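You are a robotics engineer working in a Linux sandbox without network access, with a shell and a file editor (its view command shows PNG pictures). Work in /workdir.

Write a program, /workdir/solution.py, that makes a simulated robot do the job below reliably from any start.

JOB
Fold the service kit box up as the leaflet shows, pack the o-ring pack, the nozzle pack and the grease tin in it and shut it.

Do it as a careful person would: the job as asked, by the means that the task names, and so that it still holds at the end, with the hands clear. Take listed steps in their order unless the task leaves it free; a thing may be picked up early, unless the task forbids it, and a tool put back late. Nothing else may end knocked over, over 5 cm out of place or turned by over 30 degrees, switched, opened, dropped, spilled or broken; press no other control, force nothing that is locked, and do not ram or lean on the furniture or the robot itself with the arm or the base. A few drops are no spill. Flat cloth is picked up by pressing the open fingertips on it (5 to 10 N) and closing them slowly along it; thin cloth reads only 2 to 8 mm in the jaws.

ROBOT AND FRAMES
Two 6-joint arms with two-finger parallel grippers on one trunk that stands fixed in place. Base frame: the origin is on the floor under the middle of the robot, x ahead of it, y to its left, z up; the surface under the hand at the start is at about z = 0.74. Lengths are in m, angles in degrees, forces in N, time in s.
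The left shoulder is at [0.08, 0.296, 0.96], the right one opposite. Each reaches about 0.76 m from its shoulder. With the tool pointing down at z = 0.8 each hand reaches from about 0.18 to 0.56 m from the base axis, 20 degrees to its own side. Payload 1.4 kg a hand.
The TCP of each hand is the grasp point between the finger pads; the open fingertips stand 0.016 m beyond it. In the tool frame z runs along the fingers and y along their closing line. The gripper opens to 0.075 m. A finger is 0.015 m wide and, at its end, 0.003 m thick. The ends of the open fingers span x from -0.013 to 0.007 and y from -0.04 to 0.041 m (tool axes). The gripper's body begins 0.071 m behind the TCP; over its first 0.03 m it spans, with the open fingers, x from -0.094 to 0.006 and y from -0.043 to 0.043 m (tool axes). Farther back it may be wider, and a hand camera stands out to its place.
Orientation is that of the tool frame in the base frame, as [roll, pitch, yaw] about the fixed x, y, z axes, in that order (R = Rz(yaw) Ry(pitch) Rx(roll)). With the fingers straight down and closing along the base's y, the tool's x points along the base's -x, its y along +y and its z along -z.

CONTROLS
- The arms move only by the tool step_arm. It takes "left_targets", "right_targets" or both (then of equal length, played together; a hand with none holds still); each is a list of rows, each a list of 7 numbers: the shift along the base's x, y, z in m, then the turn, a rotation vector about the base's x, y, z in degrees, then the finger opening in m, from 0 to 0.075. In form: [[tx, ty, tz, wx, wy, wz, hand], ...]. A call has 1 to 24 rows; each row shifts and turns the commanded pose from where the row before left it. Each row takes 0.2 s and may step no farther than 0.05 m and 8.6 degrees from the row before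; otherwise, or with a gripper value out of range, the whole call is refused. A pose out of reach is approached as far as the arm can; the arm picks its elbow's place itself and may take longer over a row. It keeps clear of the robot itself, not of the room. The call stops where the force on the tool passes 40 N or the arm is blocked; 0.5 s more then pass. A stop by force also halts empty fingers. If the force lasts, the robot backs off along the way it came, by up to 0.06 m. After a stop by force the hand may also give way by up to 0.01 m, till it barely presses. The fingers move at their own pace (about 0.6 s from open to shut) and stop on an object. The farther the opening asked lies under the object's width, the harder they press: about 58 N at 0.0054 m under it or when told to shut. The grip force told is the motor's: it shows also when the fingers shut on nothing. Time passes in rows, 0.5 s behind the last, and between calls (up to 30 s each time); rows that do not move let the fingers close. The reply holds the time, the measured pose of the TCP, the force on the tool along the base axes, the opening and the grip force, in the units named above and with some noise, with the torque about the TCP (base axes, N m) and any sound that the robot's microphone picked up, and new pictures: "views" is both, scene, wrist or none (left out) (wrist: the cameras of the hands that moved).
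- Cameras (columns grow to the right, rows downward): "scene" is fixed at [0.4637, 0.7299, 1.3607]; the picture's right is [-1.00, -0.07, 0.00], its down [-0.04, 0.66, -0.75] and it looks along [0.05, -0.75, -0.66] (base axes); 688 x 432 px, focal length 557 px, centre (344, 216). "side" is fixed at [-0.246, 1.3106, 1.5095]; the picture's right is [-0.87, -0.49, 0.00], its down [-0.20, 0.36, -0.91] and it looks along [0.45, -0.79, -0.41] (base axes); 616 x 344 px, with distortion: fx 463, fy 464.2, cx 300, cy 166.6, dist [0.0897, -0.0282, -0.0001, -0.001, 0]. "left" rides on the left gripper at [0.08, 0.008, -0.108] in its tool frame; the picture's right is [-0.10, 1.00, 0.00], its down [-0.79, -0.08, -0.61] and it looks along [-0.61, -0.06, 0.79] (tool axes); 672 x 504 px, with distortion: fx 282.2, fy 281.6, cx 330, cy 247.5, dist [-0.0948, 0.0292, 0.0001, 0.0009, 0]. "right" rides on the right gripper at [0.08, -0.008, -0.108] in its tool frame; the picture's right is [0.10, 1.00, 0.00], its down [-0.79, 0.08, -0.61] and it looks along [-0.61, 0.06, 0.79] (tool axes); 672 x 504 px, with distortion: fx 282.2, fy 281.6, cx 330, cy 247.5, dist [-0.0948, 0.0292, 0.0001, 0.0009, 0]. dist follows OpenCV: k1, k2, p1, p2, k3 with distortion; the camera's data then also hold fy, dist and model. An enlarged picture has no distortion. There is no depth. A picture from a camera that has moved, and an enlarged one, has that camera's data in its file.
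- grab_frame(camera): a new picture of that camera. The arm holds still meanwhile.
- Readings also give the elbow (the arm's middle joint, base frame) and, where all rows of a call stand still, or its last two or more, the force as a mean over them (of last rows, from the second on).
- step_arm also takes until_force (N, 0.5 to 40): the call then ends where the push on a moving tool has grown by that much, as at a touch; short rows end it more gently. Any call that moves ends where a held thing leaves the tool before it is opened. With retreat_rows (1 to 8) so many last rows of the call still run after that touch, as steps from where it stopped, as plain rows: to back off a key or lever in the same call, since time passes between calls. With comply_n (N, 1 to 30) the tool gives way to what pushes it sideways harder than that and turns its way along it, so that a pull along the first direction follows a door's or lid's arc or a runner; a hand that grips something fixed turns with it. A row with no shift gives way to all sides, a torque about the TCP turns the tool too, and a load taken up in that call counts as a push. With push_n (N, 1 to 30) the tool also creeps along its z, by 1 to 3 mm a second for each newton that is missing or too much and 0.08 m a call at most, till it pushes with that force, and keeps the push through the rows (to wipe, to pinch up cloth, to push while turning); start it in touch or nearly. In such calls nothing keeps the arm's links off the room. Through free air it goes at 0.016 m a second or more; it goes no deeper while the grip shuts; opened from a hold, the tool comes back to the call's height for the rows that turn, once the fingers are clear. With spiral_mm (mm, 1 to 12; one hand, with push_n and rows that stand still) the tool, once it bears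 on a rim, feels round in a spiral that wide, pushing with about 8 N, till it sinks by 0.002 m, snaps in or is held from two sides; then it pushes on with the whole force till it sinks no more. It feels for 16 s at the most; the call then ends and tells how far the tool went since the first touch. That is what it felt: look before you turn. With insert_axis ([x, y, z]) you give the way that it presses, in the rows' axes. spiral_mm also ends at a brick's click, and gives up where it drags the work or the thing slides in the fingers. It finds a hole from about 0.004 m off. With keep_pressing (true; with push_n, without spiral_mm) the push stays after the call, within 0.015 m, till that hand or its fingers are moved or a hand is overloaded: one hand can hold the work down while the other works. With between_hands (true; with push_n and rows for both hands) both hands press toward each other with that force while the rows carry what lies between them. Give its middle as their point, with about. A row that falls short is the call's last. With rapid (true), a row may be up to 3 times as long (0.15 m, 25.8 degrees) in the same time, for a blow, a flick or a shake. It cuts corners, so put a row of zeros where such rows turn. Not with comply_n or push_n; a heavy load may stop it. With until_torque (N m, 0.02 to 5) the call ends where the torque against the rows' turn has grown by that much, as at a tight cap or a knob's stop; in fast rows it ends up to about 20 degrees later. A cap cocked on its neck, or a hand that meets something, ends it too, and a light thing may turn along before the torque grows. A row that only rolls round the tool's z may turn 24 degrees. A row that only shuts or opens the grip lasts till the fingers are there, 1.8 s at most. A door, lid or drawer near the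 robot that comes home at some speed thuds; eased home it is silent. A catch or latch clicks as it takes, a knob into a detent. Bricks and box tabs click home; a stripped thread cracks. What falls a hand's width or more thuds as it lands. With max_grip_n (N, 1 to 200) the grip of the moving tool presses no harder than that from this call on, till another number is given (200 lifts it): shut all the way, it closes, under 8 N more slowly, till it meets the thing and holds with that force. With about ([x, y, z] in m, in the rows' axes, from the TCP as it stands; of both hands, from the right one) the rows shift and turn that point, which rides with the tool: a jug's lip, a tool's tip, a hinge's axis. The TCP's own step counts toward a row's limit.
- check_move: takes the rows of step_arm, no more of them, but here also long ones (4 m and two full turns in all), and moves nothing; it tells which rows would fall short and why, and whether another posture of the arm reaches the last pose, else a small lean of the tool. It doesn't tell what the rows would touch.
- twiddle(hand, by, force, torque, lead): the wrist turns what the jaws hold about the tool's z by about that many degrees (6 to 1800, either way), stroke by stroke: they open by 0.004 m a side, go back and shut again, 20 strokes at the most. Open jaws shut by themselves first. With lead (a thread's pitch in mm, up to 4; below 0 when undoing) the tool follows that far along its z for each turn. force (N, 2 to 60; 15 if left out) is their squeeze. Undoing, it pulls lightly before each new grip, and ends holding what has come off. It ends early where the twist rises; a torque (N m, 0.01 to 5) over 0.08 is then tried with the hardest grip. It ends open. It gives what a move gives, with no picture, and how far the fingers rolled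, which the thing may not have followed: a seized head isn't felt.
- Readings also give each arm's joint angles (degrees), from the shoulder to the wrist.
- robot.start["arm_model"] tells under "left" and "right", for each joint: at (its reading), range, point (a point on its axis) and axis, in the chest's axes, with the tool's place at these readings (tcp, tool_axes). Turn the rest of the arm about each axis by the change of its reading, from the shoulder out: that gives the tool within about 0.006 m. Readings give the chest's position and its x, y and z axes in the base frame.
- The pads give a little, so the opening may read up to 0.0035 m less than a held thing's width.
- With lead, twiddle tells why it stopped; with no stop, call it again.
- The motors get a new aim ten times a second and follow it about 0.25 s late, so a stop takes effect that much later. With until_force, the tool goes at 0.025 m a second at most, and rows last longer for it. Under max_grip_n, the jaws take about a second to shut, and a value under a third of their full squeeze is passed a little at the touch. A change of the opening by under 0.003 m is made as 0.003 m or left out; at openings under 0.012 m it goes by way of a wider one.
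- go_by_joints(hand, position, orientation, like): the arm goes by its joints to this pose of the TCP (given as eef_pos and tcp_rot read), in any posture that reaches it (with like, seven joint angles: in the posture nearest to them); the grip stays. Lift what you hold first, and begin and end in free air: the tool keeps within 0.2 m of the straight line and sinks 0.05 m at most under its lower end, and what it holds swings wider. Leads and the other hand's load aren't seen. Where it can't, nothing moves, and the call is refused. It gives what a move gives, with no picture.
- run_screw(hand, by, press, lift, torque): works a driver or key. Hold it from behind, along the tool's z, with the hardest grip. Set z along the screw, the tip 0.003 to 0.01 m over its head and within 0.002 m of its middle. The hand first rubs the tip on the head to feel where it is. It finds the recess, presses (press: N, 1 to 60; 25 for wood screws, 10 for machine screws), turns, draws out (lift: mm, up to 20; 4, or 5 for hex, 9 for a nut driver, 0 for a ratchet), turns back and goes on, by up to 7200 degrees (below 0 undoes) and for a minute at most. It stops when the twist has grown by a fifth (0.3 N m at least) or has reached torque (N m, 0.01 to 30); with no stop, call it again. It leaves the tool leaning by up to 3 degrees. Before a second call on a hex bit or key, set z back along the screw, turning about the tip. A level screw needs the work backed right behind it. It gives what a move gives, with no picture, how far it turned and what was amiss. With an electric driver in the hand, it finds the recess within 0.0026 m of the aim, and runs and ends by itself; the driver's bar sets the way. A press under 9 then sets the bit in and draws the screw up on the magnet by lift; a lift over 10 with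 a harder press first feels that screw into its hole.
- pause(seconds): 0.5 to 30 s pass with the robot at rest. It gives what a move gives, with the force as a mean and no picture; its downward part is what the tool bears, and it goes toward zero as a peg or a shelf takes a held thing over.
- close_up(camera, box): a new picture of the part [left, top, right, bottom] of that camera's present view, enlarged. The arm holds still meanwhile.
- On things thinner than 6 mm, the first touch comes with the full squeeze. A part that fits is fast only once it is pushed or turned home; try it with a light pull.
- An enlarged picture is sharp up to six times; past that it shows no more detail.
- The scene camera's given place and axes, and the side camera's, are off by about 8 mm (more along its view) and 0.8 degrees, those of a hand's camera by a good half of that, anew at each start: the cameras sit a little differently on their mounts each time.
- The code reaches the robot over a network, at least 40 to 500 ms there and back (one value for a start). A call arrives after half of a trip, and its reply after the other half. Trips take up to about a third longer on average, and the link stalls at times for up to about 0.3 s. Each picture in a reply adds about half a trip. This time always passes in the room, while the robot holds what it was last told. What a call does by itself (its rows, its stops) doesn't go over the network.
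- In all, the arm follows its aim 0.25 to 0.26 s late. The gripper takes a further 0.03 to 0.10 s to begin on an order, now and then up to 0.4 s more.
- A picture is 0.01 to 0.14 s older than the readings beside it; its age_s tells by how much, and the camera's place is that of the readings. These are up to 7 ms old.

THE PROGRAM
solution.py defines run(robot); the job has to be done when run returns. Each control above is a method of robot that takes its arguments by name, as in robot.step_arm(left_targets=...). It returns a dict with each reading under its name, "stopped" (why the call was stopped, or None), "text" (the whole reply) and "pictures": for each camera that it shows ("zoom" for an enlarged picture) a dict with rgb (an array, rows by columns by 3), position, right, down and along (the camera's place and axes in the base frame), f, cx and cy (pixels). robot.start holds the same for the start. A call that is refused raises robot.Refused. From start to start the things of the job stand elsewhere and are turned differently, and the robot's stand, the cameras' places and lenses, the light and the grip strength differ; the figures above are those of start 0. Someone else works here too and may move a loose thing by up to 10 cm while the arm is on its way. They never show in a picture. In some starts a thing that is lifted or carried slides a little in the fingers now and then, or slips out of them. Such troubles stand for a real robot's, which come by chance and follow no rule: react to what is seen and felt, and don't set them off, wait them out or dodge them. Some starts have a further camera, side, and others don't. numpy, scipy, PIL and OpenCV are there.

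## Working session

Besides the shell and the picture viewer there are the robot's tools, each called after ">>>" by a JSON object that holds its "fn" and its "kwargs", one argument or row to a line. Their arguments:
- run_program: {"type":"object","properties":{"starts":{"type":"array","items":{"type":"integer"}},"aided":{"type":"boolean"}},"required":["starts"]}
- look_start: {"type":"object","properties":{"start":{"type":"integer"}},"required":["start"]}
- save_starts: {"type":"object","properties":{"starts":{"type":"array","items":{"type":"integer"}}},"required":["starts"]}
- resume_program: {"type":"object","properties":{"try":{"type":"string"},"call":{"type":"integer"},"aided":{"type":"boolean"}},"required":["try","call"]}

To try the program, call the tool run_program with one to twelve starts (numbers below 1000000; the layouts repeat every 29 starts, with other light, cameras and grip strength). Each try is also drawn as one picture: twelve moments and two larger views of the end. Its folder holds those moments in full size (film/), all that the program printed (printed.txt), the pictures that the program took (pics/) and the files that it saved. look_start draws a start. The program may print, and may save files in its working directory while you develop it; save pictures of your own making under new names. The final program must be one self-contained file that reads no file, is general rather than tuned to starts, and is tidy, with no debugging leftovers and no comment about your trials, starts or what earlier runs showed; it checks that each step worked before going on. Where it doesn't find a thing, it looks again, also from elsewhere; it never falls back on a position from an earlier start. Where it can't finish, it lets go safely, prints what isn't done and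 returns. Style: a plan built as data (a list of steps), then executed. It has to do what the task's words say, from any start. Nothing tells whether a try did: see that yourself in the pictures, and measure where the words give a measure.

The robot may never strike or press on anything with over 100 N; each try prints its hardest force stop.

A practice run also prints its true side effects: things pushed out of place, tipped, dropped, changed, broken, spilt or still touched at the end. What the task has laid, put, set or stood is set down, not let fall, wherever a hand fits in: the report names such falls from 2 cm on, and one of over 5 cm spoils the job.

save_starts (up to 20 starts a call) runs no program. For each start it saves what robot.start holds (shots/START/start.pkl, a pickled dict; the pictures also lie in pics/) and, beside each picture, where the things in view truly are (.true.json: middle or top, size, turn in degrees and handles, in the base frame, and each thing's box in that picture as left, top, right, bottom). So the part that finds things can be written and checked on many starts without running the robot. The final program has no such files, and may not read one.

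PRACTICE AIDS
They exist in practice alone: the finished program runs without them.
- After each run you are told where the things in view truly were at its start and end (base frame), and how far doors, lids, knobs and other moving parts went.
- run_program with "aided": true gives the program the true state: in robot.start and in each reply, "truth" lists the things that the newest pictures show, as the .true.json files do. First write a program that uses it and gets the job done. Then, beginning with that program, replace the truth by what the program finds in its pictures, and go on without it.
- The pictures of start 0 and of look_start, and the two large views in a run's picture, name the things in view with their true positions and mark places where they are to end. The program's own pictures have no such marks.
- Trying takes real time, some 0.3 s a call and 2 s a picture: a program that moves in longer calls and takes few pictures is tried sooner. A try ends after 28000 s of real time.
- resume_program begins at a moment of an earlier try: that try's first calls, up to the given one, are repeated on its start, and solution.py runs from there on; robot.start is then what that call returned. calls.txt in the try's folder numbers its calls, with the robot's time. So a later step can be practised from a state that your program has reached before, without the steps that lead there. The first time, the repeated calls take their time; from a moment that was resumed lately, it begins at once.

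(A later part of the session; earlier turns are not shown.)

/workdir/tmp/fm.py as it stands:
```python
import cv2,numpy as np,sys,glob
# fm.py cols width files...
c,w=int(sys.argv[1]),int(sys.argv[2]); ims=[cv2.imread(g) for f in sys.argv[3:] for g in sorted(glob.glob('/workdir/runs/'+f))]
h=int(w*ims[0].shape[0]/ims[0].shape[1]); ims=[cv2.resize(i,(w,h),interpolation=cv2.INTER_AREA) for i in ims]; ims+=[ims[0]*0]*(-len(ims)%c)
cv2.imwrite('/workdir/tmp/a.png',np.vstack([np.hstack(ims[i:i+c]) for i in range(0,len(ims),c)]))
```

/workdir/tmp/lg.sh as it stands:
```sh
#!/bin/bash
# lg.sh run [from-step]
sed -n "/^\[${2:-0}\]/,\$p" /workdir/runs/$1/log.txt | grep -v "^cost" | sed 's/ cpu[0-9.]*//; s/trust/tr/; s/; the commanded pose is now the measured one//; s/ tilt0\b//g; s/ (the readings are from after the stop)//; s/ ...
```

```bash
cd /workdir; tmp/lg.sh 061_start12 0 250 | tail -8; for s in 9 0; do echo == $s; tmp/lg.sh 061_start$s 12 200 | sed 's/ !.*//' | sed 's/L[SFB]E*=[89][0-9] //g; s/R[SFB]E*=[89][0-9] //g'; done
```

```text
[2] lay the blank straight call 30 real32
 > clear the blank's way
 o-ring pack m0.74 [265. 46. 740.] 146
 call 45 ["left hand out of reach, approached as far as the arm can: row 1 (row 1: the arm can't take that pose from this posture; short by 0.0 m and 3.0 degrees)"]
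 call 47 ['left hand out of reach, approached as far as the arm can: row 4 (row 4: joint 4 at its end (1 is at the shoulder); short by 0.024 m and 1.0 degrees)']
FAILED lay the blank straight a hand fell short of its way
 call 48 ['left hand out of reach, approached as far as the arm can: row 6 (row 6: joint 4 at its end (1 is at the shoulder); short by 0.006 m and 1.0 degrees)']
 call 50 ['left hand out of reach, approached as far as the arm can: row 2 (row 2: joint 4 at its end (1 is at the shoulder); short by 0.012 m and 0.0 degrees)']
== 9
[12] turn the front to the left call 360 real574
 look378 t798 tr0.93 box[369.9 45.1] -90.8 || off[7.1 6.9] 0.8 true:
[13] lift the front wall call 378 real596
 look394 t837 tr0.84 box[369.2 44.6] -90.7 FW=11 WT=7 IW=8 || off[6.8 7.4] 0.7 true: IW=-0 WT=27 FW=3
[14] bend the front wall's top call 394 real622
 look428 t914 tr0.92 box[372. 46.1] -90.8 FW=12 WT=56 IW=6 || off[7. 6.9] 0.8 true: IW=1 WT=61
[15] lock the front wall call 428 real679
 call 457 ['stopped in row 2 (left hand): the held thing left the tool']
 call 466 ['heard: click, click']
 look489 t1002 tr0.89 box[373.5 47.1] -90.0 FW=90 WT=71 IW=96 || off[7.5 5.9] 0.5 true: WT=84
 look575 t1124 tr0.87 box[372.8 45.6] -90.0 FW=90 WT=89 IW=93 || off[7.2 7.4] 1.2 true: IW=88
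[16] raise the back wall and fold the left wing call 575 real830
 > bring the left wing within reach
 look588 t1146 tr0.88 box[365.2 120. ] -89.8 FW=90 WT=89 IW=93 || off[5.8 7. ] 1.0 true: IW=89
 look613 t1208 tr0.86 box[368.8 118.9] -89.4 FW=90 WT=89 IW=93 BW=32 LW=87 || off[6.2 7.1] 0.6 true: IW=89
[17] fold the right wing call 613 real902
 > bring the right wing within reach
 look626 t1229 tr0.86 box[399.8 139. ] -89.6 FW=90 WT=89 IW=93 BW=31 LW=87 || off[5.2 8. ] 0.7 true: IW=90
 look649 t1289 tr0.86 box[405.9 140.7] -89.3 FW=90 WT=89 IW=93 BW=31 LW=87 RW=87 || off[5.1 8.3] 1.1 true: IW=90
[18] fold the tuck call 649 real974
 > bring the tuck within reach
 look661 t1309 tr0.89 box[382.9 109.5] -89.8 FW=90 WT=89 IW=93 BW=30 LW=87 RW=88 || off[6.1 7.5] 0.9 true:
 look684 t1355 tr0.85 box[385.9 109.6] -90.0 FW=90 WT=89 IW=93 BW=29 T=60 LW=87 RW=88 || off[6.1 7.4] 0.6 true: LFE=90
[19] pack the o-ring pack call 684 real1027
 > bring the box between the hands
 look696 t1375 tr0.85 box[360.5 26.3] -89.7 FW=89 WT=88 IW=92 BW=29 T=60 LW=87 RW=88 || off[7.5 6.7] 0.8 true: LFE=90
 o-ring pack m0.77 [523. 250. 740.] 0
 look717 t1405 tr0.84 box[361.3 30.5] -88.5 FW=89 WT=87 IW=92 BW=29 T=60 LW=87 RW=88 || off[7.7 7.5] 0.8 true:
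[20] pack the nozzle pack call 717 real1061
 nozzle pack m0.86 [ 419. -324. 740.] 0
 look737 t1437 tr0.85 box[361.1 30.7] -88.6 FW=89 WT=87 IW=92 BW=29 T=60 LW=87 RW=88 || off[7.9 6.3] 0.9 true:
[21] pack the grease tin call 737 real1083
 grease tin m0.77 [ 521. -273. 740.] 0
 look758 t1471 tr0.85 box[361.3 30.6] -88.7 FW=89 WT=86 IW=91 BW=29 T=60 LW=87 RW=88 || off[7.7 6.4] 0.9 true:
[22] shut the box call 758 real1103
 look805x3 t1549 tr0.68 box[360.5 32.2] -88.5 FW=89 WT=86 IW=92 BW=51 L=52 T=39 LW=88 RW=87 || off[7.5 5.8] 0.8 true: T=-6
 look852x3 t1640 tr0.64 box[359.7 32.1] -88.8 FW=90 WT=87 IW=92 BW=89 L=86 T=75 LW=89 RW=87 || off[7.3 6.9] 1.1 true: T=-6
 look896x3 t1722 tr0.64 box[358.9 33.3] -88.6 FW=90 WT=87 IW=92 BW=89 L=84 T=75 LW=89 RW=87 || off[7.1 6.7] 0.9 true: T=0
 look941x3 t1806 tr0.70 box[358.1 34.1] -88.3 FW=89 WT=87 IW=92 BW=51 L=57 T=22 LW=89 RW=88 || off[7.9 5.9] 0.6 true: T=1
FAILED shut the box cannot shut the box
== 0
[12] turn the front to the left call 376 real558
 look392 t770 tr0.88 box[370.7 43.1] -89.8 || off[-7.7 -0.1] -0.2 true: 
[13] lift the front wall call 392 real577
 look413 t813 tr0.88 box[370.5 43.3] -89.8 FW=13 || off[-8.5 -0.3] -0.2 true: 
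[14] bend the front wall's top call 413 real605
 look445 t886 tr0.85 box[377.5 45.1] -89.9 FW=14 WT=64 || off[-7.5 -0.1] -0.1 true: 
[15] lock the front wall call 445 real664
 call 481 ['heard: click, click']
 look506 t970 tr0.82 box[379.1 45.3] -89.5 FW=91 WT=85 IW=93 || off[-8.1 -0.3] 0.1 true: RBE=89
[16] raise the back wall and fold the left wing call 506 real727
 > bring the left wing within reach
 look521 t994 tr0.84 box[363.3 122.6] -90.0 FW=91 WT=85 IW=93 || off[-8.3 -0.6] 0.0 true: 
 look548x3 t1059 tr0.80 box[370.2 123. ] -90.0 FW=91 WT=84 IW=93 BW=32 LW=87 || off[-8.2 0. ] 0.0 true: 
[17] fold the right wing call 548 real814
 > bring the right wing within reach
 look563 t1087 tr0.83 box[400.9 140. ] -89.8 FW=91 WT=84 IW=93 BW=32 LW=87 || off[-7.9 0. ] -0.2 true: 
 look595x3 t1159 tr0.79 box[401.4 138.9] -89.7 FW=90 WT=84 IW=93 BW=33 LW=88 RW=88 || off[-8.4 0.1] -0.3 true: WT=87
[18] fold the tuck call 595 real907
 > bring the tuck within reach
 look616x3 t1196 tr0.79 box[380.7 112.7] -89.7 FW=90 WT=85 IW=93 BW=32 LW=87 RW=88 || off[-7.7 -0.7] 0.2 true: 
 look644x3 t1258 tr0.76 box[379.9 111. ] -89.7 FW=90 WT=85 IW=93 BW=32 T=59 LW=87 RW=88 || off[-7.9 -1. ] 0.2 true: 
[19] pack the o-ring pack call 644 real1014
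 > bring the box between the hands
 look667x3 t1300 tr0.72 box[359.3 28.1] -89.9 FW=90 WT=86 IW=93 BW=32 T=59 LW=88 RW=88 || off[-8.3 -1.1] -0.1 true: 
 o-ring pack m0.77 [546. 327. 740.] 83
 look698x3 t1354 tr0.73 box[360.2 33.5] -88.6 FW=90 WT=85 IW=93 BW=32 T=59 LW=88 RW=88 || off[-8.2 -0.5] -0.3 true: 
[20] pack the nozzle pack call 698 real1111
 nozzle pack m0.88 [ 413. -323. 740.] 0
 look729x3 t1407 tr0.70 box[360.1 33.2] -88.7 FW=90 WT=85 IW=93 BW=32 T=59 LW=88 RW=88 || off[-8.1 -0.2] -0.1 true: 
[21] pack the grease tin call 729 real1162
 grease tin m0.79 [ 527. -272. 740.] 0
 look763x3 t1465 tr0.68 box[359.7 33.5] -88.6 FW=90 WT=85 IW=93 BW=32 T=59 LW=88 RW=88 || off[-7.7 -0.5] -0.2 true: 
[22] shut the box call 763 real1219
 call 797 ['stopped in row 4 (right hand): the force on the tool passed its limit at 40 N']
Trouble while trying to shut the box: stopped in row 4 (right hand): the force on the tool passed its limit at 40 N
 look818x3 t1554 tr0.56 box[359.3 38.4] -88.3 FW=90 WT=85 IW=93 BW=54 L=45 T=50 LW=90 RW=88 || off[-7.3 0.6] -0.0 true: T=2 L=48 BW=51
 look867x3 t1639 tr0.51 box[360. 40.3] -88.0 FW=92 WT=78 IW=94 BW=54 L=50 T=48 LW=90 RW=88 || off[-8. -0.3] -0.3 true: WT=87 T=8 FW=89 L=53
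 look917x3 t1726 tr0.59 box[359. 41.4] -87.6 FW=89 WT=79 IW=94 BW=50 L=52 T=37 LW=90 RW=87 || off[-7. 0.6] -0.1 true: T=8 WT=88 IW=91
 > bring the box between the hands
FAILED shut the box the pictures do not show the box clearly
```

```bash
cd /workdir && for s in 3 4 6; do echo == $s; tmp/lg.sh 061_start$s 0 170 | sed 's/ !.*//' | sed 's/L[SFB]E*=[89][0-9] //g; s/R[SFB]E*=[89][0-9] //g; s/ real[0-9]*//; s/|| off[^]]*] [-0-9.]* //; s/FW=[89][0-9] WT=[89][0-9] IW=[89][0-9]//; s/ true: *$//' | grep -v "^\[\(5\|7\|8\|9\|10\|11\)\]\| > bring\|survey"; done; cd tmp; python3 fm.py 1 1800 061_start9/look_0758.jpg 061_start9/look_0805.jpg 061_start9/look_0852.jpg 061_start0/look_0763.jpg
```

```text
== 3
[0] find the blank call 0
[1] find the things to pack call 27
 o-ring pack m0.78 [449. 233. 740.] 0
 nozzle pack m0.81 [ 346. -227. 740.] 2
 grease tin m0.77 [ 632. -264. 740.] 0
[2] lay the blank straight call 30
 look45 t64 tr1.00 box[370.7 -2.6] -4.0
[3] calibrate close to the blank call 45
 > make room for folding
 o-ring pack m0.81 [450. 233. 740.] 0
 look67 t94 tr1.00 box[370.8 -2.6] -4.0
 > make room for folding
 nozzle pack m0.89 [ 346. -228. 740.] 2
 look89 t124 tr1.00 box[370.4 -2.5] -3.9
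 look131 t180 tr1.00 box[368.3 -2.8] -4.0
[4] lift the right side call 131
 look152 t232 tr1.00 box[368.3 -4.4] -4.7 RS=9
 call 167 ['stopped in row 17 (right hand): the held thing left the tool']
Trouble while trying to lift the left side: stopped in row 17 (right hand): the held thing left the tool
 look181 t289 tr0.99 box[368.7 -3.3] -5.0 LS=4 RS=52
 look212 t382 tr0.96 box[369.2 -2.4] -4.4 LS=9
 look236 t449 tr0.93 box[365.2 1.5] -4.7
 look260 t515 tr0.92 box[365.2 -0.4] -5.1
 look283 t581 tr0.93 box[364.4 -2.1] -5.0
 look303 t644 tr0.92 box[365.1 1.4] -4.9
 look329 t712 tr0.92 box[364.6 2.3] -4.6
[12] turn the front to the left call 329
 look347 t743 tr0.92 box[372.2 43.3] -90.2
[13] lift the front wall call 347
 look366 t786 tr0.91 box[371.9 42.7] -90.2 FW=15
[14] bend the front wall's top call 366
 look398 t860 tr0.90 box[375.3 44.4] -90.2 FW=16 WT=62
[15] lock the front wall call 398
 call 438 ['heard: click, click']
 look468x3 t960 tr0.82 box[378.5 44. ] -89.9  true: WT=86 FW=89 RBE=90
[16] raise the back wall and fold the left wing call 468
 look482 t986 tr0.87 box[364.7 121.1] -90.0  true: WT=86
 look506 t1046 tr0.83 box[366.5 122.8] -89.3  BW=30 LW=87
[17] fold the right wing call 506
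 look521 t1069 tr0.87 box[400.1 139.2] -90.7  BW=30 LW=87
 look544 t1128 tr0.83 box[399.4 134.5] -90.8  BW=31 LW=87 RW=88
[18] fold the tuck call 544
 look560 t1151 tr0.85 box[379.1 110.4] -90.8  BW=30 LW=87 RW=88 true: WT=85
 look589x3 t1209 tr0.81 box[380.4 109.8] -90.5  BW=30 T=59 LW=87 RW=88 true: WT=85
[19] pack the o-ring pack call 589
 look611x3 t1250 tr0.81 box[355.4 29.8] -90.4  BW=30 T=59 LW=87 RW=88
 o-ring pack m0.77 [530. 251. 740.] 0
 look638x3 t1298 tr0.81 box[355.9 34.7] -89.8  BW=30 T=59 LW=87 RW=88
[20] pack the nozzle pack call 638
 nozzle pack m0.82 [ 515. -282. 740.] 0
 look670x3 t1354 tr0.81 box[359.5 37.1] -89.6  BW=30 T=59 LW=87 RW=88
[21] pack the grease tin call 670
 grease tin m0.78 [ 633. -261. 740.] 0
 look698x3 t1404 tr0.80 box[359.8 37.4] -89.6  BW=30 T=59 LW=87 RW=88
 grease tin m0.73 [ 485. -264. 740.] 0
 look721x3 t1451 tr0.80 box[359.3 36.9] -89.6  BW=30 T=59 LW=87 RW=88
[22] shut the box call 721
 call 758 ['stopped in row 5 (right hand): the force on the tool passed its limit at 40 N']
Trouble while trying to shut the box: stopped in row 5 (right hand): the force on the tool passed its limit at 40 N
 look779x3 t1548 tr0.55 box[358.5 39. ] -89.4  BW=53 L=47 T=43 LW=90 RW=87 true: T=10
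 look827x3 t1637 tr0.63 box[358.6 40.5] -89.2  BW=51 L=53 T=45 LW=89 RW=87 true: T=21
 look876x3 t1727 tr0.60 box[358.6 41.7] -88.9  BW=51 L=54 T=47 LW=89 RW=87 true: T=20
 look898x3 t1771 tr0.57 box[361.4 28.8] -90.0  BW=47 L=56 T=18 LW=89 RW=87 true: L=52 FW=89
 look947x3 t1867 tr0.68 box[359.8 26.8] -89.2  BW=50 L=52 T=54 LW=89 RW=87 true: T=18
FAILED shut the box cannot shut the box
== 4
[0] find the blank call 0
[1] find the things to pack call 27
 o-ring pack m0.88 [315. 160. 740.] 97
 nozzle pack m0.71 [ 497. -188. 740.] 66
 grease tin m0.77 [ 380. -263. 740.] 0
[2] lay the blank straight call 30
 > clear the blank's way
 o-ring pack m0.71 [314. 160. 740.] 97
 look50 t67 tr0.97 box[296.5 -30.4] 10.5
 look65 t93 tr1.00 box[375.8 -1.8] 4.3
 look80 t118 tr0.98 box[375.7 -0.2] 1.6
[3] calibrate close to the blank call 80
 > make room for folding
 nozzle pack m0.87 [ 495. -187. 740.] 66
 look108 t156 tr0.98 box[375.6 -0.1] 1.6
 > make room for folding
 grease tin m0.77 [ 379. -266. 740.] 0
 look128 t182 tr0.98 box[375.6 -0.2] 1.6
 look170 t236 tr0.98 box[372.9 0.3] 1.4
[4] lift the right side call 170
 look190 t287 tr0.99 box[372.2 -1.6] 1.6 RS=9
 look225 t390 tr0.95 box[366.1 -5.1] 2.1 LS=12
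 look248 t455 tr0.88 box[363.6 -4.4] 1.7
 look272 t521 tr0.89 box[365.5 -6.9] 1.8
 look295 t587 tr0.89 box[366.3 -8.3] 1.7
 look316 t650 tr0.91 box[366.5 -6.5] 1.8
 call 330 ["right hand out of reach, approached as far as the arm can: row 1 (row 1: the arm can't take that pose from this posture; short by 0.0 m and 3.0 degrees)"]
 look348 t725 tr0.94 box[364.2 -5.2] 1.6
[12] turn the front to the left call 348
 look365 t754 tr0.93 box[368.2 44.4] -90.2
 look382 t782 tr0.92 box[355.4 54.6] -89.2
 look399 t812 tr0.93 box[371.5 49.7] -90.1
[13] lift the front wall call 399
 look418 t854 tr0.92 box[371.1 49.1] -90.1 FW=10 WT=4
[14] bend the front wall's top call 418
 look446 t922 tr0.91 box[374.1 50.8] -89.9 FW=12 WT=66
[15] lock the front wall call 446
 call 481 ['stopped in row 3 (left hand): the held thing left the tool']
 call 494 ['heard: click, click']
 look521 t1024 tr0.92 box[376.3 51.5] -89.4 FW=91 WT=75 IW=64 true: WT=84 IW=95
 look601 t1137 tr0.89 box[376.9 51.5] -89.5  true: WT=92 IW=88
[16] raise the back wall and fold the left wing call 601
 look616 t1159 tr0.89 box[365.2 121.5] -90.0  true: WT=91 IW=88
 look639 t1217 tr0.88 box[368. 121.] -89.8  BW=33 LW=87 true: WT=92 IW=87
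[17] fold the right wing call 639
 look651 t1236 tr0.89 box[399.8 138.9] -90.1  BW=32 LW=87 true: WT=91 IW=88
 call 662 ["right hand out of reach, approached as far as the arm can: row 3 (row 3: the arm would meet the robot's body; short by 0.004 m and 1.0 degrees)"]
 look679 t1299 tr0.89 box[398.1 134.7] -90.1  BW=32 LW=87 RW=89 true: WT=91 IW=88
[18] fold the tuck call 679
 look691 t1319 tr0.88 box[379.2 109.6] -90.3  BW=31 LW=87 RW=89 true: IW=89
 look715 t1366 tr0.87 box[381.4 107.7] -89.6  BW=31 T=60 LW=87 RW=89 true: IW=90
[19] pack the o-ring pack call 715
 look730 t1388 tr0.86 box[363.2 23.8] -89.4  BW=30 T=60 LW=87 RW=89 true: WT=90 IW=89
 o-ring pack m0.79 [525. 253. 740.] 0
 look753 t1420 tr0.85 box[363.2 25.9] -89.3  BW=30 T=60 LW=87 RW=89 true: WT=90 IW=89
[20] pack the nozzle pack call 753
 nozzle pack m0.83 [ 515. -282. 740.] 0
 look779 t1458 tr0.84 box[363.4 26.2] -89.3  BW=30 T=60 LW=87 RW=89 true: WT=90 IW=89
[21] pack the grease tin call 779
 grease tin m0.77 [ 411. -321. 740.] 0
 look803 t1493 tr0.83 box[363. 26.2] -89.3  BW=30 T=60 LW=87 RW=89 true: IW=89
[22] shut the box call 803
 look852x3 t1572 tr0.68 box[362.8 37.6] -88.8  BW=50 L=51 T=45 LW=90 RW=89 true: T=-8 WT=91 
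 look899x3 t1657 tr0.69 box[362.6 39.2] -88.7  BW=50 L=50 T=46 LW=90 RW=88 true: T=-2 WT=91 
 look947x3 t1746 tr0.70 box[362.6 41. ] -88.6  BW=50 L=55 T=36 LW=90 RW=89 true: WT=91 T=-9 
 > make room for folding
 > make room for folding
 nozzle pack m0.65 [388.5 13.3 742. ] 0
 nozzle pack m0.89 [390.5 10.3 742. ] 3
Trouble while trying to make room for folding: the nozzle pack is not held properly
 look982x3 t1810 tr0.66 box[359.5 48.1] -89.0  BW=104 L=77 T=102 LW=68 RW=93 true: T=-8 RW=
 look1004x3 t1851 tr0.70 box[356.8 23.4] -90.4  BW=103 L=77 T=102 LW=68 RW=93 true: T=-8 RW=
 look1052x3 t1937 tr0.76 box[357.4 23.6] -89.1  BW=8 L=44 T=103 LW=72 RW=88 true: T=-8 RFE=9
FAILED shut the box cannot shut the box
== 6
[0] find the blank call 0
[1] find the things to pack call 27
 o-ring pack m0.50 [575. 184. 740.] 53
 nozzle pack m0.67 [ 690. -309. 740.] 110
 grease tin m0.74 [ 604. -243. 740.] 0
[2] lay the blank straight call 30
 look43 t65 tr0.99 box[375.1 -1.1] 3.9
[3] calibrate close to the blank call 43
 look85 t122 tr0.99 box[373.6 -2.5] 4.0
[4] lift the right side call 85
 look103 t172 tr0.99 box[373.1 -5.1] 4.3 RS=7
 call 109 ['stopped in row 10 (right hand): the held thing left the tool']
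Trouble while trying to lift the left side: stopped in row 10 (right hand): the held thing left the tool
 look118 t197 tr1.00 box[370.8 31.3] 2.6 RS=9
 look155 t305 tr0.95 box[366. 30.5] 3.3 WT=-3 IW=3 LS=11 true: WT=-0 IW=-0
 look182 t375 tr0.92 box[358.3 29.5] 3.2 IW=3 true: IW=-0
 > put the blank back
 look196 t398 tr0.92 box[374.1 -3.5] 0.2
 look217 t462 tr0.92 box[376.7 -4.1] -1.1
 look238 t527 tr0.93 box[376.2 -5.9] -0.7
 look258 t591 tr0.95 box[376.4 -2.7] -0.8
 look282 t658 tr0.95 box[376.2 0.8] -0.6
[12] turn the front to the left call 282
 look300 t690 tr0.88 box[365. 45.9] -89.8
 look318 t720 tr0.89 box[373.8 45.8] -90.2
[13] lift the front wall call 318
 look336 t762 tr0.88 box[373. 44.6] -90.1 FW=11 WT=3 IW=3 true: IW=0 WT=6
[14] bend the front wall's top call 336
 look368 t836 tr0.86 box[377.5 45.4] -89.7 FW=11 WT=65
[15] lock the front wall call 368
 call 408 ['heard: click, click']
 look441x3 t945 tr0.84 box[379.3 46.2] -89.5  true: FW=89 RBE=90
[16] raise the back wall and fold the left wing call 441
 look455 t971 tr0.85 box[365.5 119.4] -90.1 
 look486x3 t1045 tr0.79 box[369.3 118.4] -89.9  BW=30 LW=87
[17] fold the right wing call 486
 look501 t1074 tr0.87 box[400.7 138.5] -89.9  BW=31 LW=87
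 look525 t1134 tr0.84 box[402.1 136.7] -89.3  BW=31 LW=87 RW=87
[18] fold the tuck call 525
 look547x3 t1169 tr0.81 box[378.3 109.3] -90.0  BW=31 LW=87 RW=87
 look576x3 t1237 tr0.76 box[379.3 112.5] -90.7  BW=31 T=59 LW=87 RW=87
[19] pack the o-ring pack call 576
 look598x3 t1279 tr0.78 box[363.4 25.7] -90.3  BW=30 T=59 LW=87 RW=87
 o-ring pack m0.79 [577. 214. 740.] 43
 look622x3 t1325 tr0.78 box[363.3 26.1] -90.3  BW=29 T=59 LW=87 RW=87 true: RBE=90
 o-ring pack m0.79 [542. 226. 740.] 43
 look650x3 t1374 tr0.78 box[363.7 29.7] -89.7  BW=29 T=59 LW=87 RW=87
[20] pack the nozzle pack call 650
 nozzle pack m0.72 [ 696. -306. 740.] 110
 look671x3 t1420 tr0.77 box[363.9 30. ] -89.7  BW=29 T=59 LW=87 RW=87 true: RBE=90
 nozzle pack m0.85 [ 484. -337. 740.] 110
 look694x3 t1469 tr0.76 box[364. 30.] -89.8  BW=29 T=59 LW=87 RW=87 true: RBE=90
[21] pack the grease tin call 694
 grease tin m0.76 [ 607. -241. 740.] 0
 look716x3 t1513 tr0.77 box[363.9 30.1] -89.7  BW=29 T=59 LW=87 RW=87 true: RBE=90
 grease tin m0.79 [ 484. -244. 740.] 0
 look744x3 t1565 tr0.76 box[363.9 30. ] -89.8  BW=28 T=59 LW=87 RW=87 true: RBE=90
[22] shut the box call 744
 look792x3 t1653 tr0.63 box[363.8 32.1] -89.9  BW=51 L=50 T=44 LW=87 RW=87 true: T=-6 IW=9
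 look837x3 t1742 tr0.66 box[363.3 33. ] -89.6  BW=49 L=52 T=41 LW=87 RW=87 true: T=1 IW=90
 look887x3 t1835 tr0.66 box[361.4 33.7] -90.5  BW=51 L=54 T=37 LW=87 RW=88 true: T=-7 IW=8
 look937x3 t1930 tr0.67 box[359.2 35.8] -91.1  BW=51 L=55 T=36 LW=87 RW=88 true: T=-10 IW=
FAILED shut the box cannot shut the box
```

View /workdir/tmp/a.png

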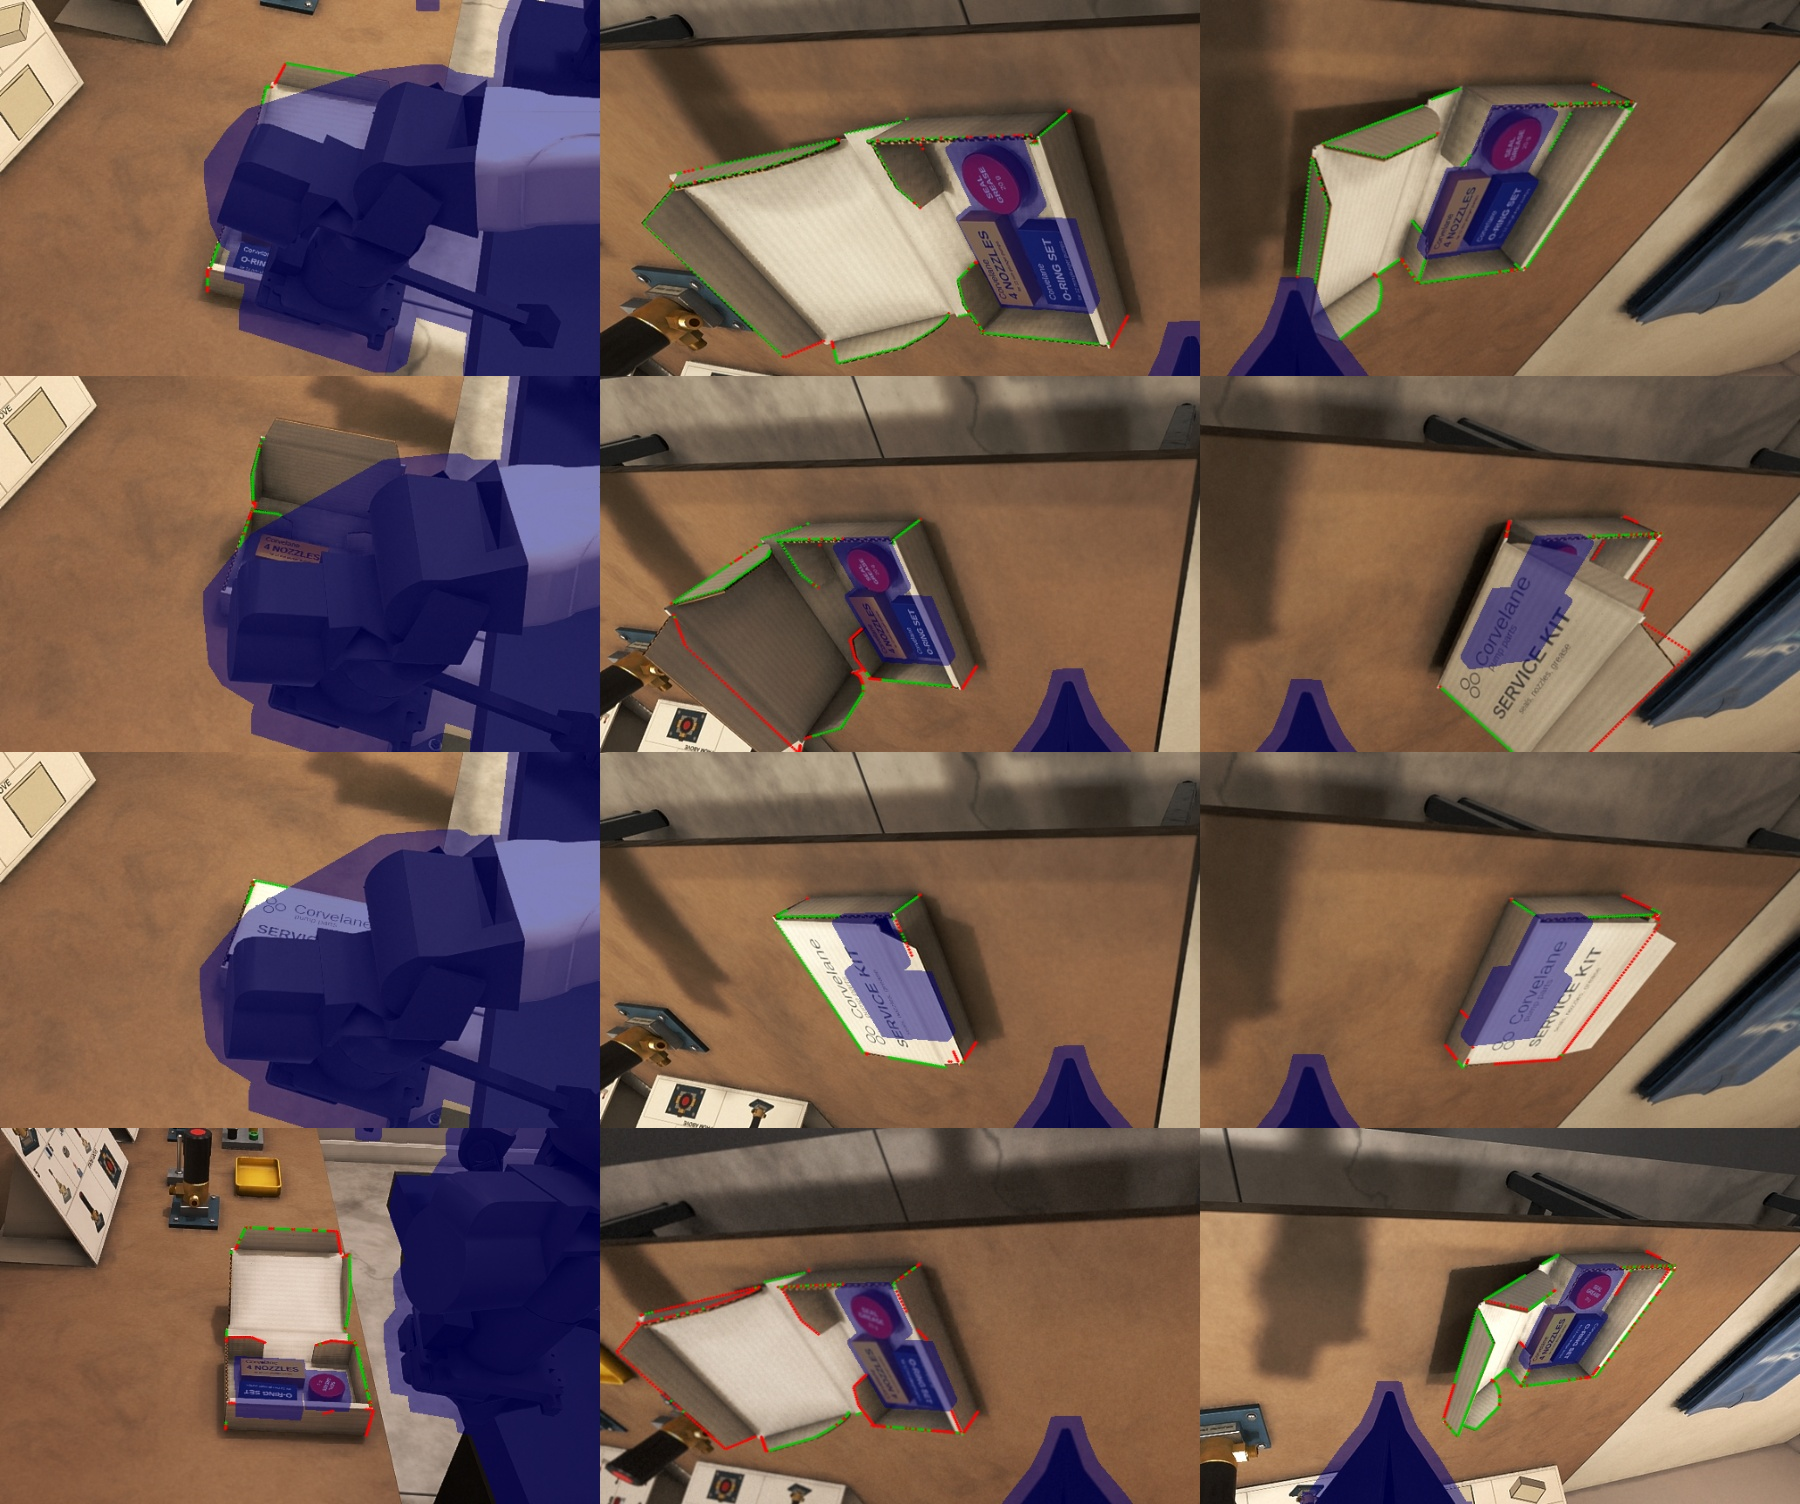

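```bash
cd /workdir && ls tmp/src_052 exp | head -80 | tr '\n' ' '; ls runs | tail -25 | tr '\n' ' '; for r in 050 051 052; do echo == $r; cat runs/${r}_start2/printed.txt | cut -c1-200 | tail -22; done; grep -n "def on_lid" -A62 tmp/src_052/work.py | head -90
```

```text
exp: dev.py dev_old.py e1.py e10.py e11.py e12.py e13.py e14.py e15.py e16.py e17.py e18.py e19.py e2.py e20.py e21.py e22.py e23.py e24.py e25.py e26.py e27.py e28.py e29.py e3.py e30.py e31.py e32.py e33.py e34.py e35.py e36.py e4.py e5.py e6.py e7.py e8.py e9.py x1.py x2.py x3.py  tmp/src_052: body.py card.py kin.py motion.py track.py vision.py work.py 050_start2 051_start2 052_start2 053_start12 053_start6 054_start12 054_start6 055_start12 055_start2 055_start6 055_start9 056_start12 057_start12 057_start2 057_start6 057_start9 058_start9 059_start9 060_start12 061_start0 061_start12 061_start3 061_start4 061_start6 061_start9 == 050
    f.take_wing('right',27); f.set_wing('right',27,55); f.say('near'); f.look('look')
    ~~~~~~~~~~~^^^^^^^^^^^^
  File "solution.py", line 1014, in take_wing
    self.rig.reach("right", self.on_wing(side, angle, back, .04, 0, tip).moved(lag), within=.002)
    ~~~~~~~~~~~~~~^^^^^^^^^^^^^^^^^^^^^^^^^^^^^^^^^^^^^^^^^^^^^^^^^^^^^^^^^^^^^^^^^^^^^^^^^^^^^^^
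  File "solution.py", line 430, in reach
    self.go(hand, *ways, speed=speed)
    ~~~~~~~^^^^^^^^^^^^^^^^^^^^^^^^^^
  File "solution.py", line 426, in go
    return self.move({hand: ways}, speed, **options)
           ~~~~~~~~~^^^^^^^^^^^^^^^^^^^^^^^^^^^^^^^^
  File "solution.py", line 404, in move
    plans = {hand: self.arms[hand].rows_along(ways) for hand, ways in paths.items()}
                   ~~~~~~~~~~~~~~~~~~~~~~~~~~^^^^^^
  File "solution.py", line 350, in rows_along
    aims, side = self.aims_along(steps)
                 ~~~~~~~~~~~~~~~^^^^^^^
  File "solution.py", line 328, in aims_along
    q = self.joints_for(way.T, q)
  File "solution.py", line 312, in joints_for
    raise Unreachable(f"{self.hand} hand at {T[:3, 3].round(3)}, joints {np.degrees(q).round()}")
<run_path>.Unreachable: right hand at [ 0.3 -0.1  0.8], joints [ 32.  -0. 172. -37.  50. -99.]
== 051
over [ 58.8 -87.2 146.5] F[0.5 2.  1.5] o1.8 WT=83 IW=97 FW=90 LW=148 T=-5 L=7 RS=89 LS=89 LBE=89 BW=68 RBE=88 box[4.  2.  3.5] -89 t1
far WT=83 IW=98 FW=90 RS=89 LS=89 LW=88 RBE=88 LBE=89 BW=33 box[4.  0.  1.5] -90 t1
look box[402.1 141. ] -89.4 FW=90 WT=83 IW=98 BW=33 LS=89 LFE=94 LBE=89 LW=88 RS=89 RFE=90 RBE=88
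at [-110.1 -187.9   76.7] F[ 1.1  2.  -1.6] o38.9 WT=83 IW=98 FW=90 RS=89 LS=89 RBE=88 LBE=89 BW=32 box[0.  1.  1.5] -89 t1
over [ -61.6 -104.8  138.9] F[0.7 0.7 3. ] o1.8 WT=83 IW=97 FW=90 RW=147 T=-4 RS=89 LS=89 RBE=88 LW=88 BW=64 box[-1.9  5.   1.5] 269 t1
near WT=83 IW=98 FW=90 RS=89 LS=89 RW=88 RBE=88 LBE=88 BW=34 box[-1.   4.  -0.5] -90 t0
look box[378.1 115. ] -90.6 FW=90 WT=83 IW=98 BW=32 LS=89 LFE=94 LBE=88 LW=88 RS=89 RFE=90 RBE=88 RW=88
checkpoint wings call 476
at [   0.8 -232.6  106.6] F[-0.1  0.2 -0.5] o38.9 WT=83 IW=98 FW=90 RS=89 LS=89 RW=88 LW=88 RBE=88 LBE=88 box[ 0.  -1.  -0.5] 270 t0
over [   3.  -216.3   86.9] F[-0.2 -0.5 -1.5] o2.1 WT=83 IW=98 FW=90 T=104 RW=88 LW=88 RS=89 LS=89 RBE=88 BW=23 box[ 0.  -1.  -0.5] -90 t0
tuck WT=83 IW=98 FW=90 T=59 RS=89 LS=89 RW=88 LW=88 RBE=88 LBE=88 box[ 0.  -1.  -0.5] 270 t0
look box[378.1 114. ] -90.6 FW=89 WT=83 IW=96 BW=32 T=59 LS=89 LFE=94 LBE=88 LW=88 RS=89 RFE=90 RBE=88 RW=88
checkpoint tuck call 493
== 052
grip 0.0357
grip 0.0453
look box[357.1  12. ] -89.4 FW=89 WT=83 IW=96 BW=33 T=59 LS=89 LFE=90 LBE=88 LW=88 RS=89 RFE=90 RBE=88 RW=88
checkpoint packed call 536
pin [-2.6 67.  47. ] F[  0.2  -2.8 -14.6] o0.0 WT=83 FW=89 IW=96 RFE=90 LFE=90 RS=89 LS=89 RBE=88 LBE=85 BW=32 T=59 box[ 0.   0.  -0.5] -89 t0
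upright [ -0.2 -69.6 125.1] F[-0.3  0.5 -0.5] o71.5 WT=83 L=6 FW=89 IW=96 RFE=90 LFE=90 BW=87 RW=88 LW=88 T=59 RBE=89 box[ 0.   0.  -0.5] -89 t0
lid20 [ -0.7 -44.1 119.4] F[ 0.5  2.2 -1. ] o71.5 WT=83 L=20 FW=89 IW=96 RFE=90 BW=91 LFE=90 RBE=90 RW=88 LBE=90 LW=88 box[0.  0.  0.5] -89 t0
lid38 [ -1.1 -21.6 109.3] F[ 0.5  1.6 -1.4] o71.5 WT=84 L=38 FW=89 IW=95 RFE=90 BW=91 LFE=90 RW=88 RBE=90 LBE=90 LW=88 box[ 0.   0.  -0.5] -89 t0
lid48 [ -0.4 -12.2  99.7] F[ 0.6 -0.1 -1.2] o71.5 WT=84 L=48 FW=89 IW=95 RFE=90 BW=90 LFE=90 T=59 RBE=90 RW=88 LBE=90 box[ 0.   0.  -0.5] -89 t0
lid58 [ 0.  -3.3 90.3] F[ 0.3  0.1 -1.9] o71.5 WT=84 L=57 FW=89 IW=95 T=59 RFE=90 BW=90 LFE=90 RBE=90 RW=88 LBE=90 box[ 0.   0.  -0.5] -89 t0
pressed [ -1.9 -63.7  48.5] F[  0.6   3.7 -14.5] o70.8 WT=84 L=58 FW=89 IW=95 T=59 BW=91 RFE=90 LFE=90 RBE=90 LBE=90 RW=88 box[ 0.   0.  -0.5] -89 t0
look box[357.1  12. ] -89.4 FW=89 WT=84 IW=95 BW=91 L=58 T=59 LS=89 LFE=90 LBE=90 LW=88 RS=89 RFE=90 RBE=90 RW=88
checkpoint lowered call 565
near [ -1.7  68.9 106.4] F[0.2 0.5 0.6] o0.0 T=59 L=57 BW=91 WT=84 RBE=90 LBE=90 RW=88 FW=89 IW=95 LW=88 RFE=90 box[ 0.   0.  -0.5] -89 t0
tuck71.2 59.7 want[-0.  65.7 93.4] [-1.9 65.7 92.4] F[ 0.6 -1.6 -1. ] o0.0 T=72 L=59 WT=84 BW=91 FW=89 IW=95 RBE=90 LBE=90 RW=88 LW=88 RFE=90 box[ 0.   1.  -0.5] -89 t0
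tuck88 66 want[-0.  63.7 73.2] [ 2.1 62.9 73.7] F[-0.1 -2.  -0.8] o0.0 T=86 L=68 WT=84 FW=89 IW=95 BW=90 LFE=90 RFE=90 RBE=90 LBE=90 RW=88 box[ 0.   1.  -0.5] -89 t0
tuck102 68 want[-0.  58.1 66.1] [-0.9 56.  66.8] F[ 0.3 -3.9 -0.5] o0.0 T=102 WT=84 L=74 IW=95 FW=89 BW=89 RFE=90 LFE=90 RBE=90 LBE=90 RW=88 box[ 0.   1.  -0.5] -89 t0
tuck103 74 want[-0.  59.  52.7] [-1.3 57.2 53.9] F[ 0.6 -5.1 -0.8] o0.0 WT=84 T=102 IW=95 FW=89 L=81 BW=88 RFE=90 LFE=90 RBE=89 LBE=90 RW=88 box[ 0.   1.  -0.5] -89 t0
down [-0.8  6.4 56. ] F[  0.1   3.5 -14.5] o71.3 WT=84 T=91 L=86 IW=95 FW=89 BW=86 LFE=90 RFE=90 RBE=89 LBE=89 RW=88 box[ 0.   0.  -0.5] -89 t0
shut [-0.7 11.3 43. ] F[ 0.2  2.2 -9.4] o71.3 L=92 WT=84 BW=91 FW=89 IW=95 T=88 RBE=93 RFE=90 LBE=93 LFE=90 RW=88 box[ 0.   1.  -0.5] -89 t0
look box[357.1  13. ] -89.4 FW=89 WT=84 IW=95 BW=88 L=58 T=85 LS=89 LFE=90 LBE=90 LW=88 RS=89 RFE=90 RBE=89 RW=88
look box[357.1  13. ] -89.4 FW=89 WT=84 IW=95 BW=88 L=58 T=85 LS=89 LFE=90 LBE=90 LW=88 RS=89 RFE=90 RBE=89 RW=88
342:    def on_lid(self, lid, back=90, push=0, clear=6, press=0):
343-        """The inner fingertip on the outside of the lid, the outer one over its crease."""
344-        F = inv(self.frame) @ self.box.bent({"lid": lid, "back wall": back}).frames()["lid"]
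345-        R = leaning(min(np.interp(back, (35, 60), (76, 68)), 180 - lid - back - clear), 5)
346-        force = push * (F[:3, 2] + .3 * F[:3, 0] * (lid > 0)) + press * np.array([0, .25, -1])
347-        return self.way(R, apply(F, (.19, 0, 0)) * 1000, np.interp(back, (35, 70), (.03, .071)), 1, force)
348-
349-    def lower_lid(self):
350-        """Push the back wall upright and the lid down till its wings are in, and hold it there."""
351-        lid, back = self.box.angles["lid"], self.box.angles["back wall"]
352-        start = self.on_lid(lid, back - 5)
353-        self.approach("right", start.moved(-.075 * start.T[:3, 2]), .12, .004)
354-        self.rig.go("right", start, self.on_lid(lid, back))
355-        self.rig.go("right", *[self.on_lid(lid, b, 1.7) for b in np.linspace(back, 90, 8)[1:]], speed=.08)
356-        self.say('upright', 'right', 1)
357-        for a in (20, 38, 48, 58):
358-            self.rig.follow("right", [self.on_lid(a, 90, 2.8)], .05, .003, (3, 3, 3))
359-            self.say(f'lid{a}', 'right', 1)
360-        self.rig.go("right", self.on_lid(60, 90, 2, 0), self.on_lid(60, 90, 0, -2, 15), speed=.03)
361-        self.say('pressed', 'right', -1)
362-        self.box.angles |= {"lid": 62, "back wall": 90}
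363-
364-    def on_tuck(self, angle, lid, out=0):
365-        """The left hand's shut fingers on the outside of the tuck."""
366-        F = inv(self.frame) @ self.box.bent({"tuck": angle, "lid": lid}).frames()["tuck"]
367-        push = .15 * max(angle - self.box.angles["tuck"], 0)
368-        return self.way(leaning(-45, 5), apply(F, (.2706, 0, -.001 - out / 1000)) * 1000, 0., 0, push * F[:3, 2])
369-
370-    def tuck_in(self):
371-        angle, lid = self.box.angles["tuck"], self.box.angles["lid"]
372-        here = Way(self.arms["left"].T, 0.)
373-        self.rig.go("left", here, here.moved(-.04 * here.T[:3, 2]), self.on_tuck(angle, lid, 25), self.on_tuck(angle, lid, 5))
374-        self.say('near', 'left')
375-        for a, b in ((angle + 12, lid + 2), (88, 66), (102, 68), (103, 74)):
376-            self.rig.follow("left", [self.on_tuck(a, b)], .03, .002, (3, 5, 5))
377-            self.say(f'tuck{a} {b} want{apply(inv(self.frame)@self.on_tuck(a,b).T,TIP)*1000}', 'left')
378-        self.rig.go("right", *[self.on_lid(a, 90, 0, -1, 15) for a in (66, 72, 78, 83)], speed=.04)
379-        self.say('down', 'right', 1)
380-        self.rig.go("left", Way(self.arms["left"].T, 0.), self.on_tuck(90, 74, 30))
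381-        self.rig.go("right", self.on_lid(90, 90, 0, 0, 12), self.on_lid(90, 90, 0, 5, 12), speed=.04)
382-        self.say('shut', 'right', 1)
```

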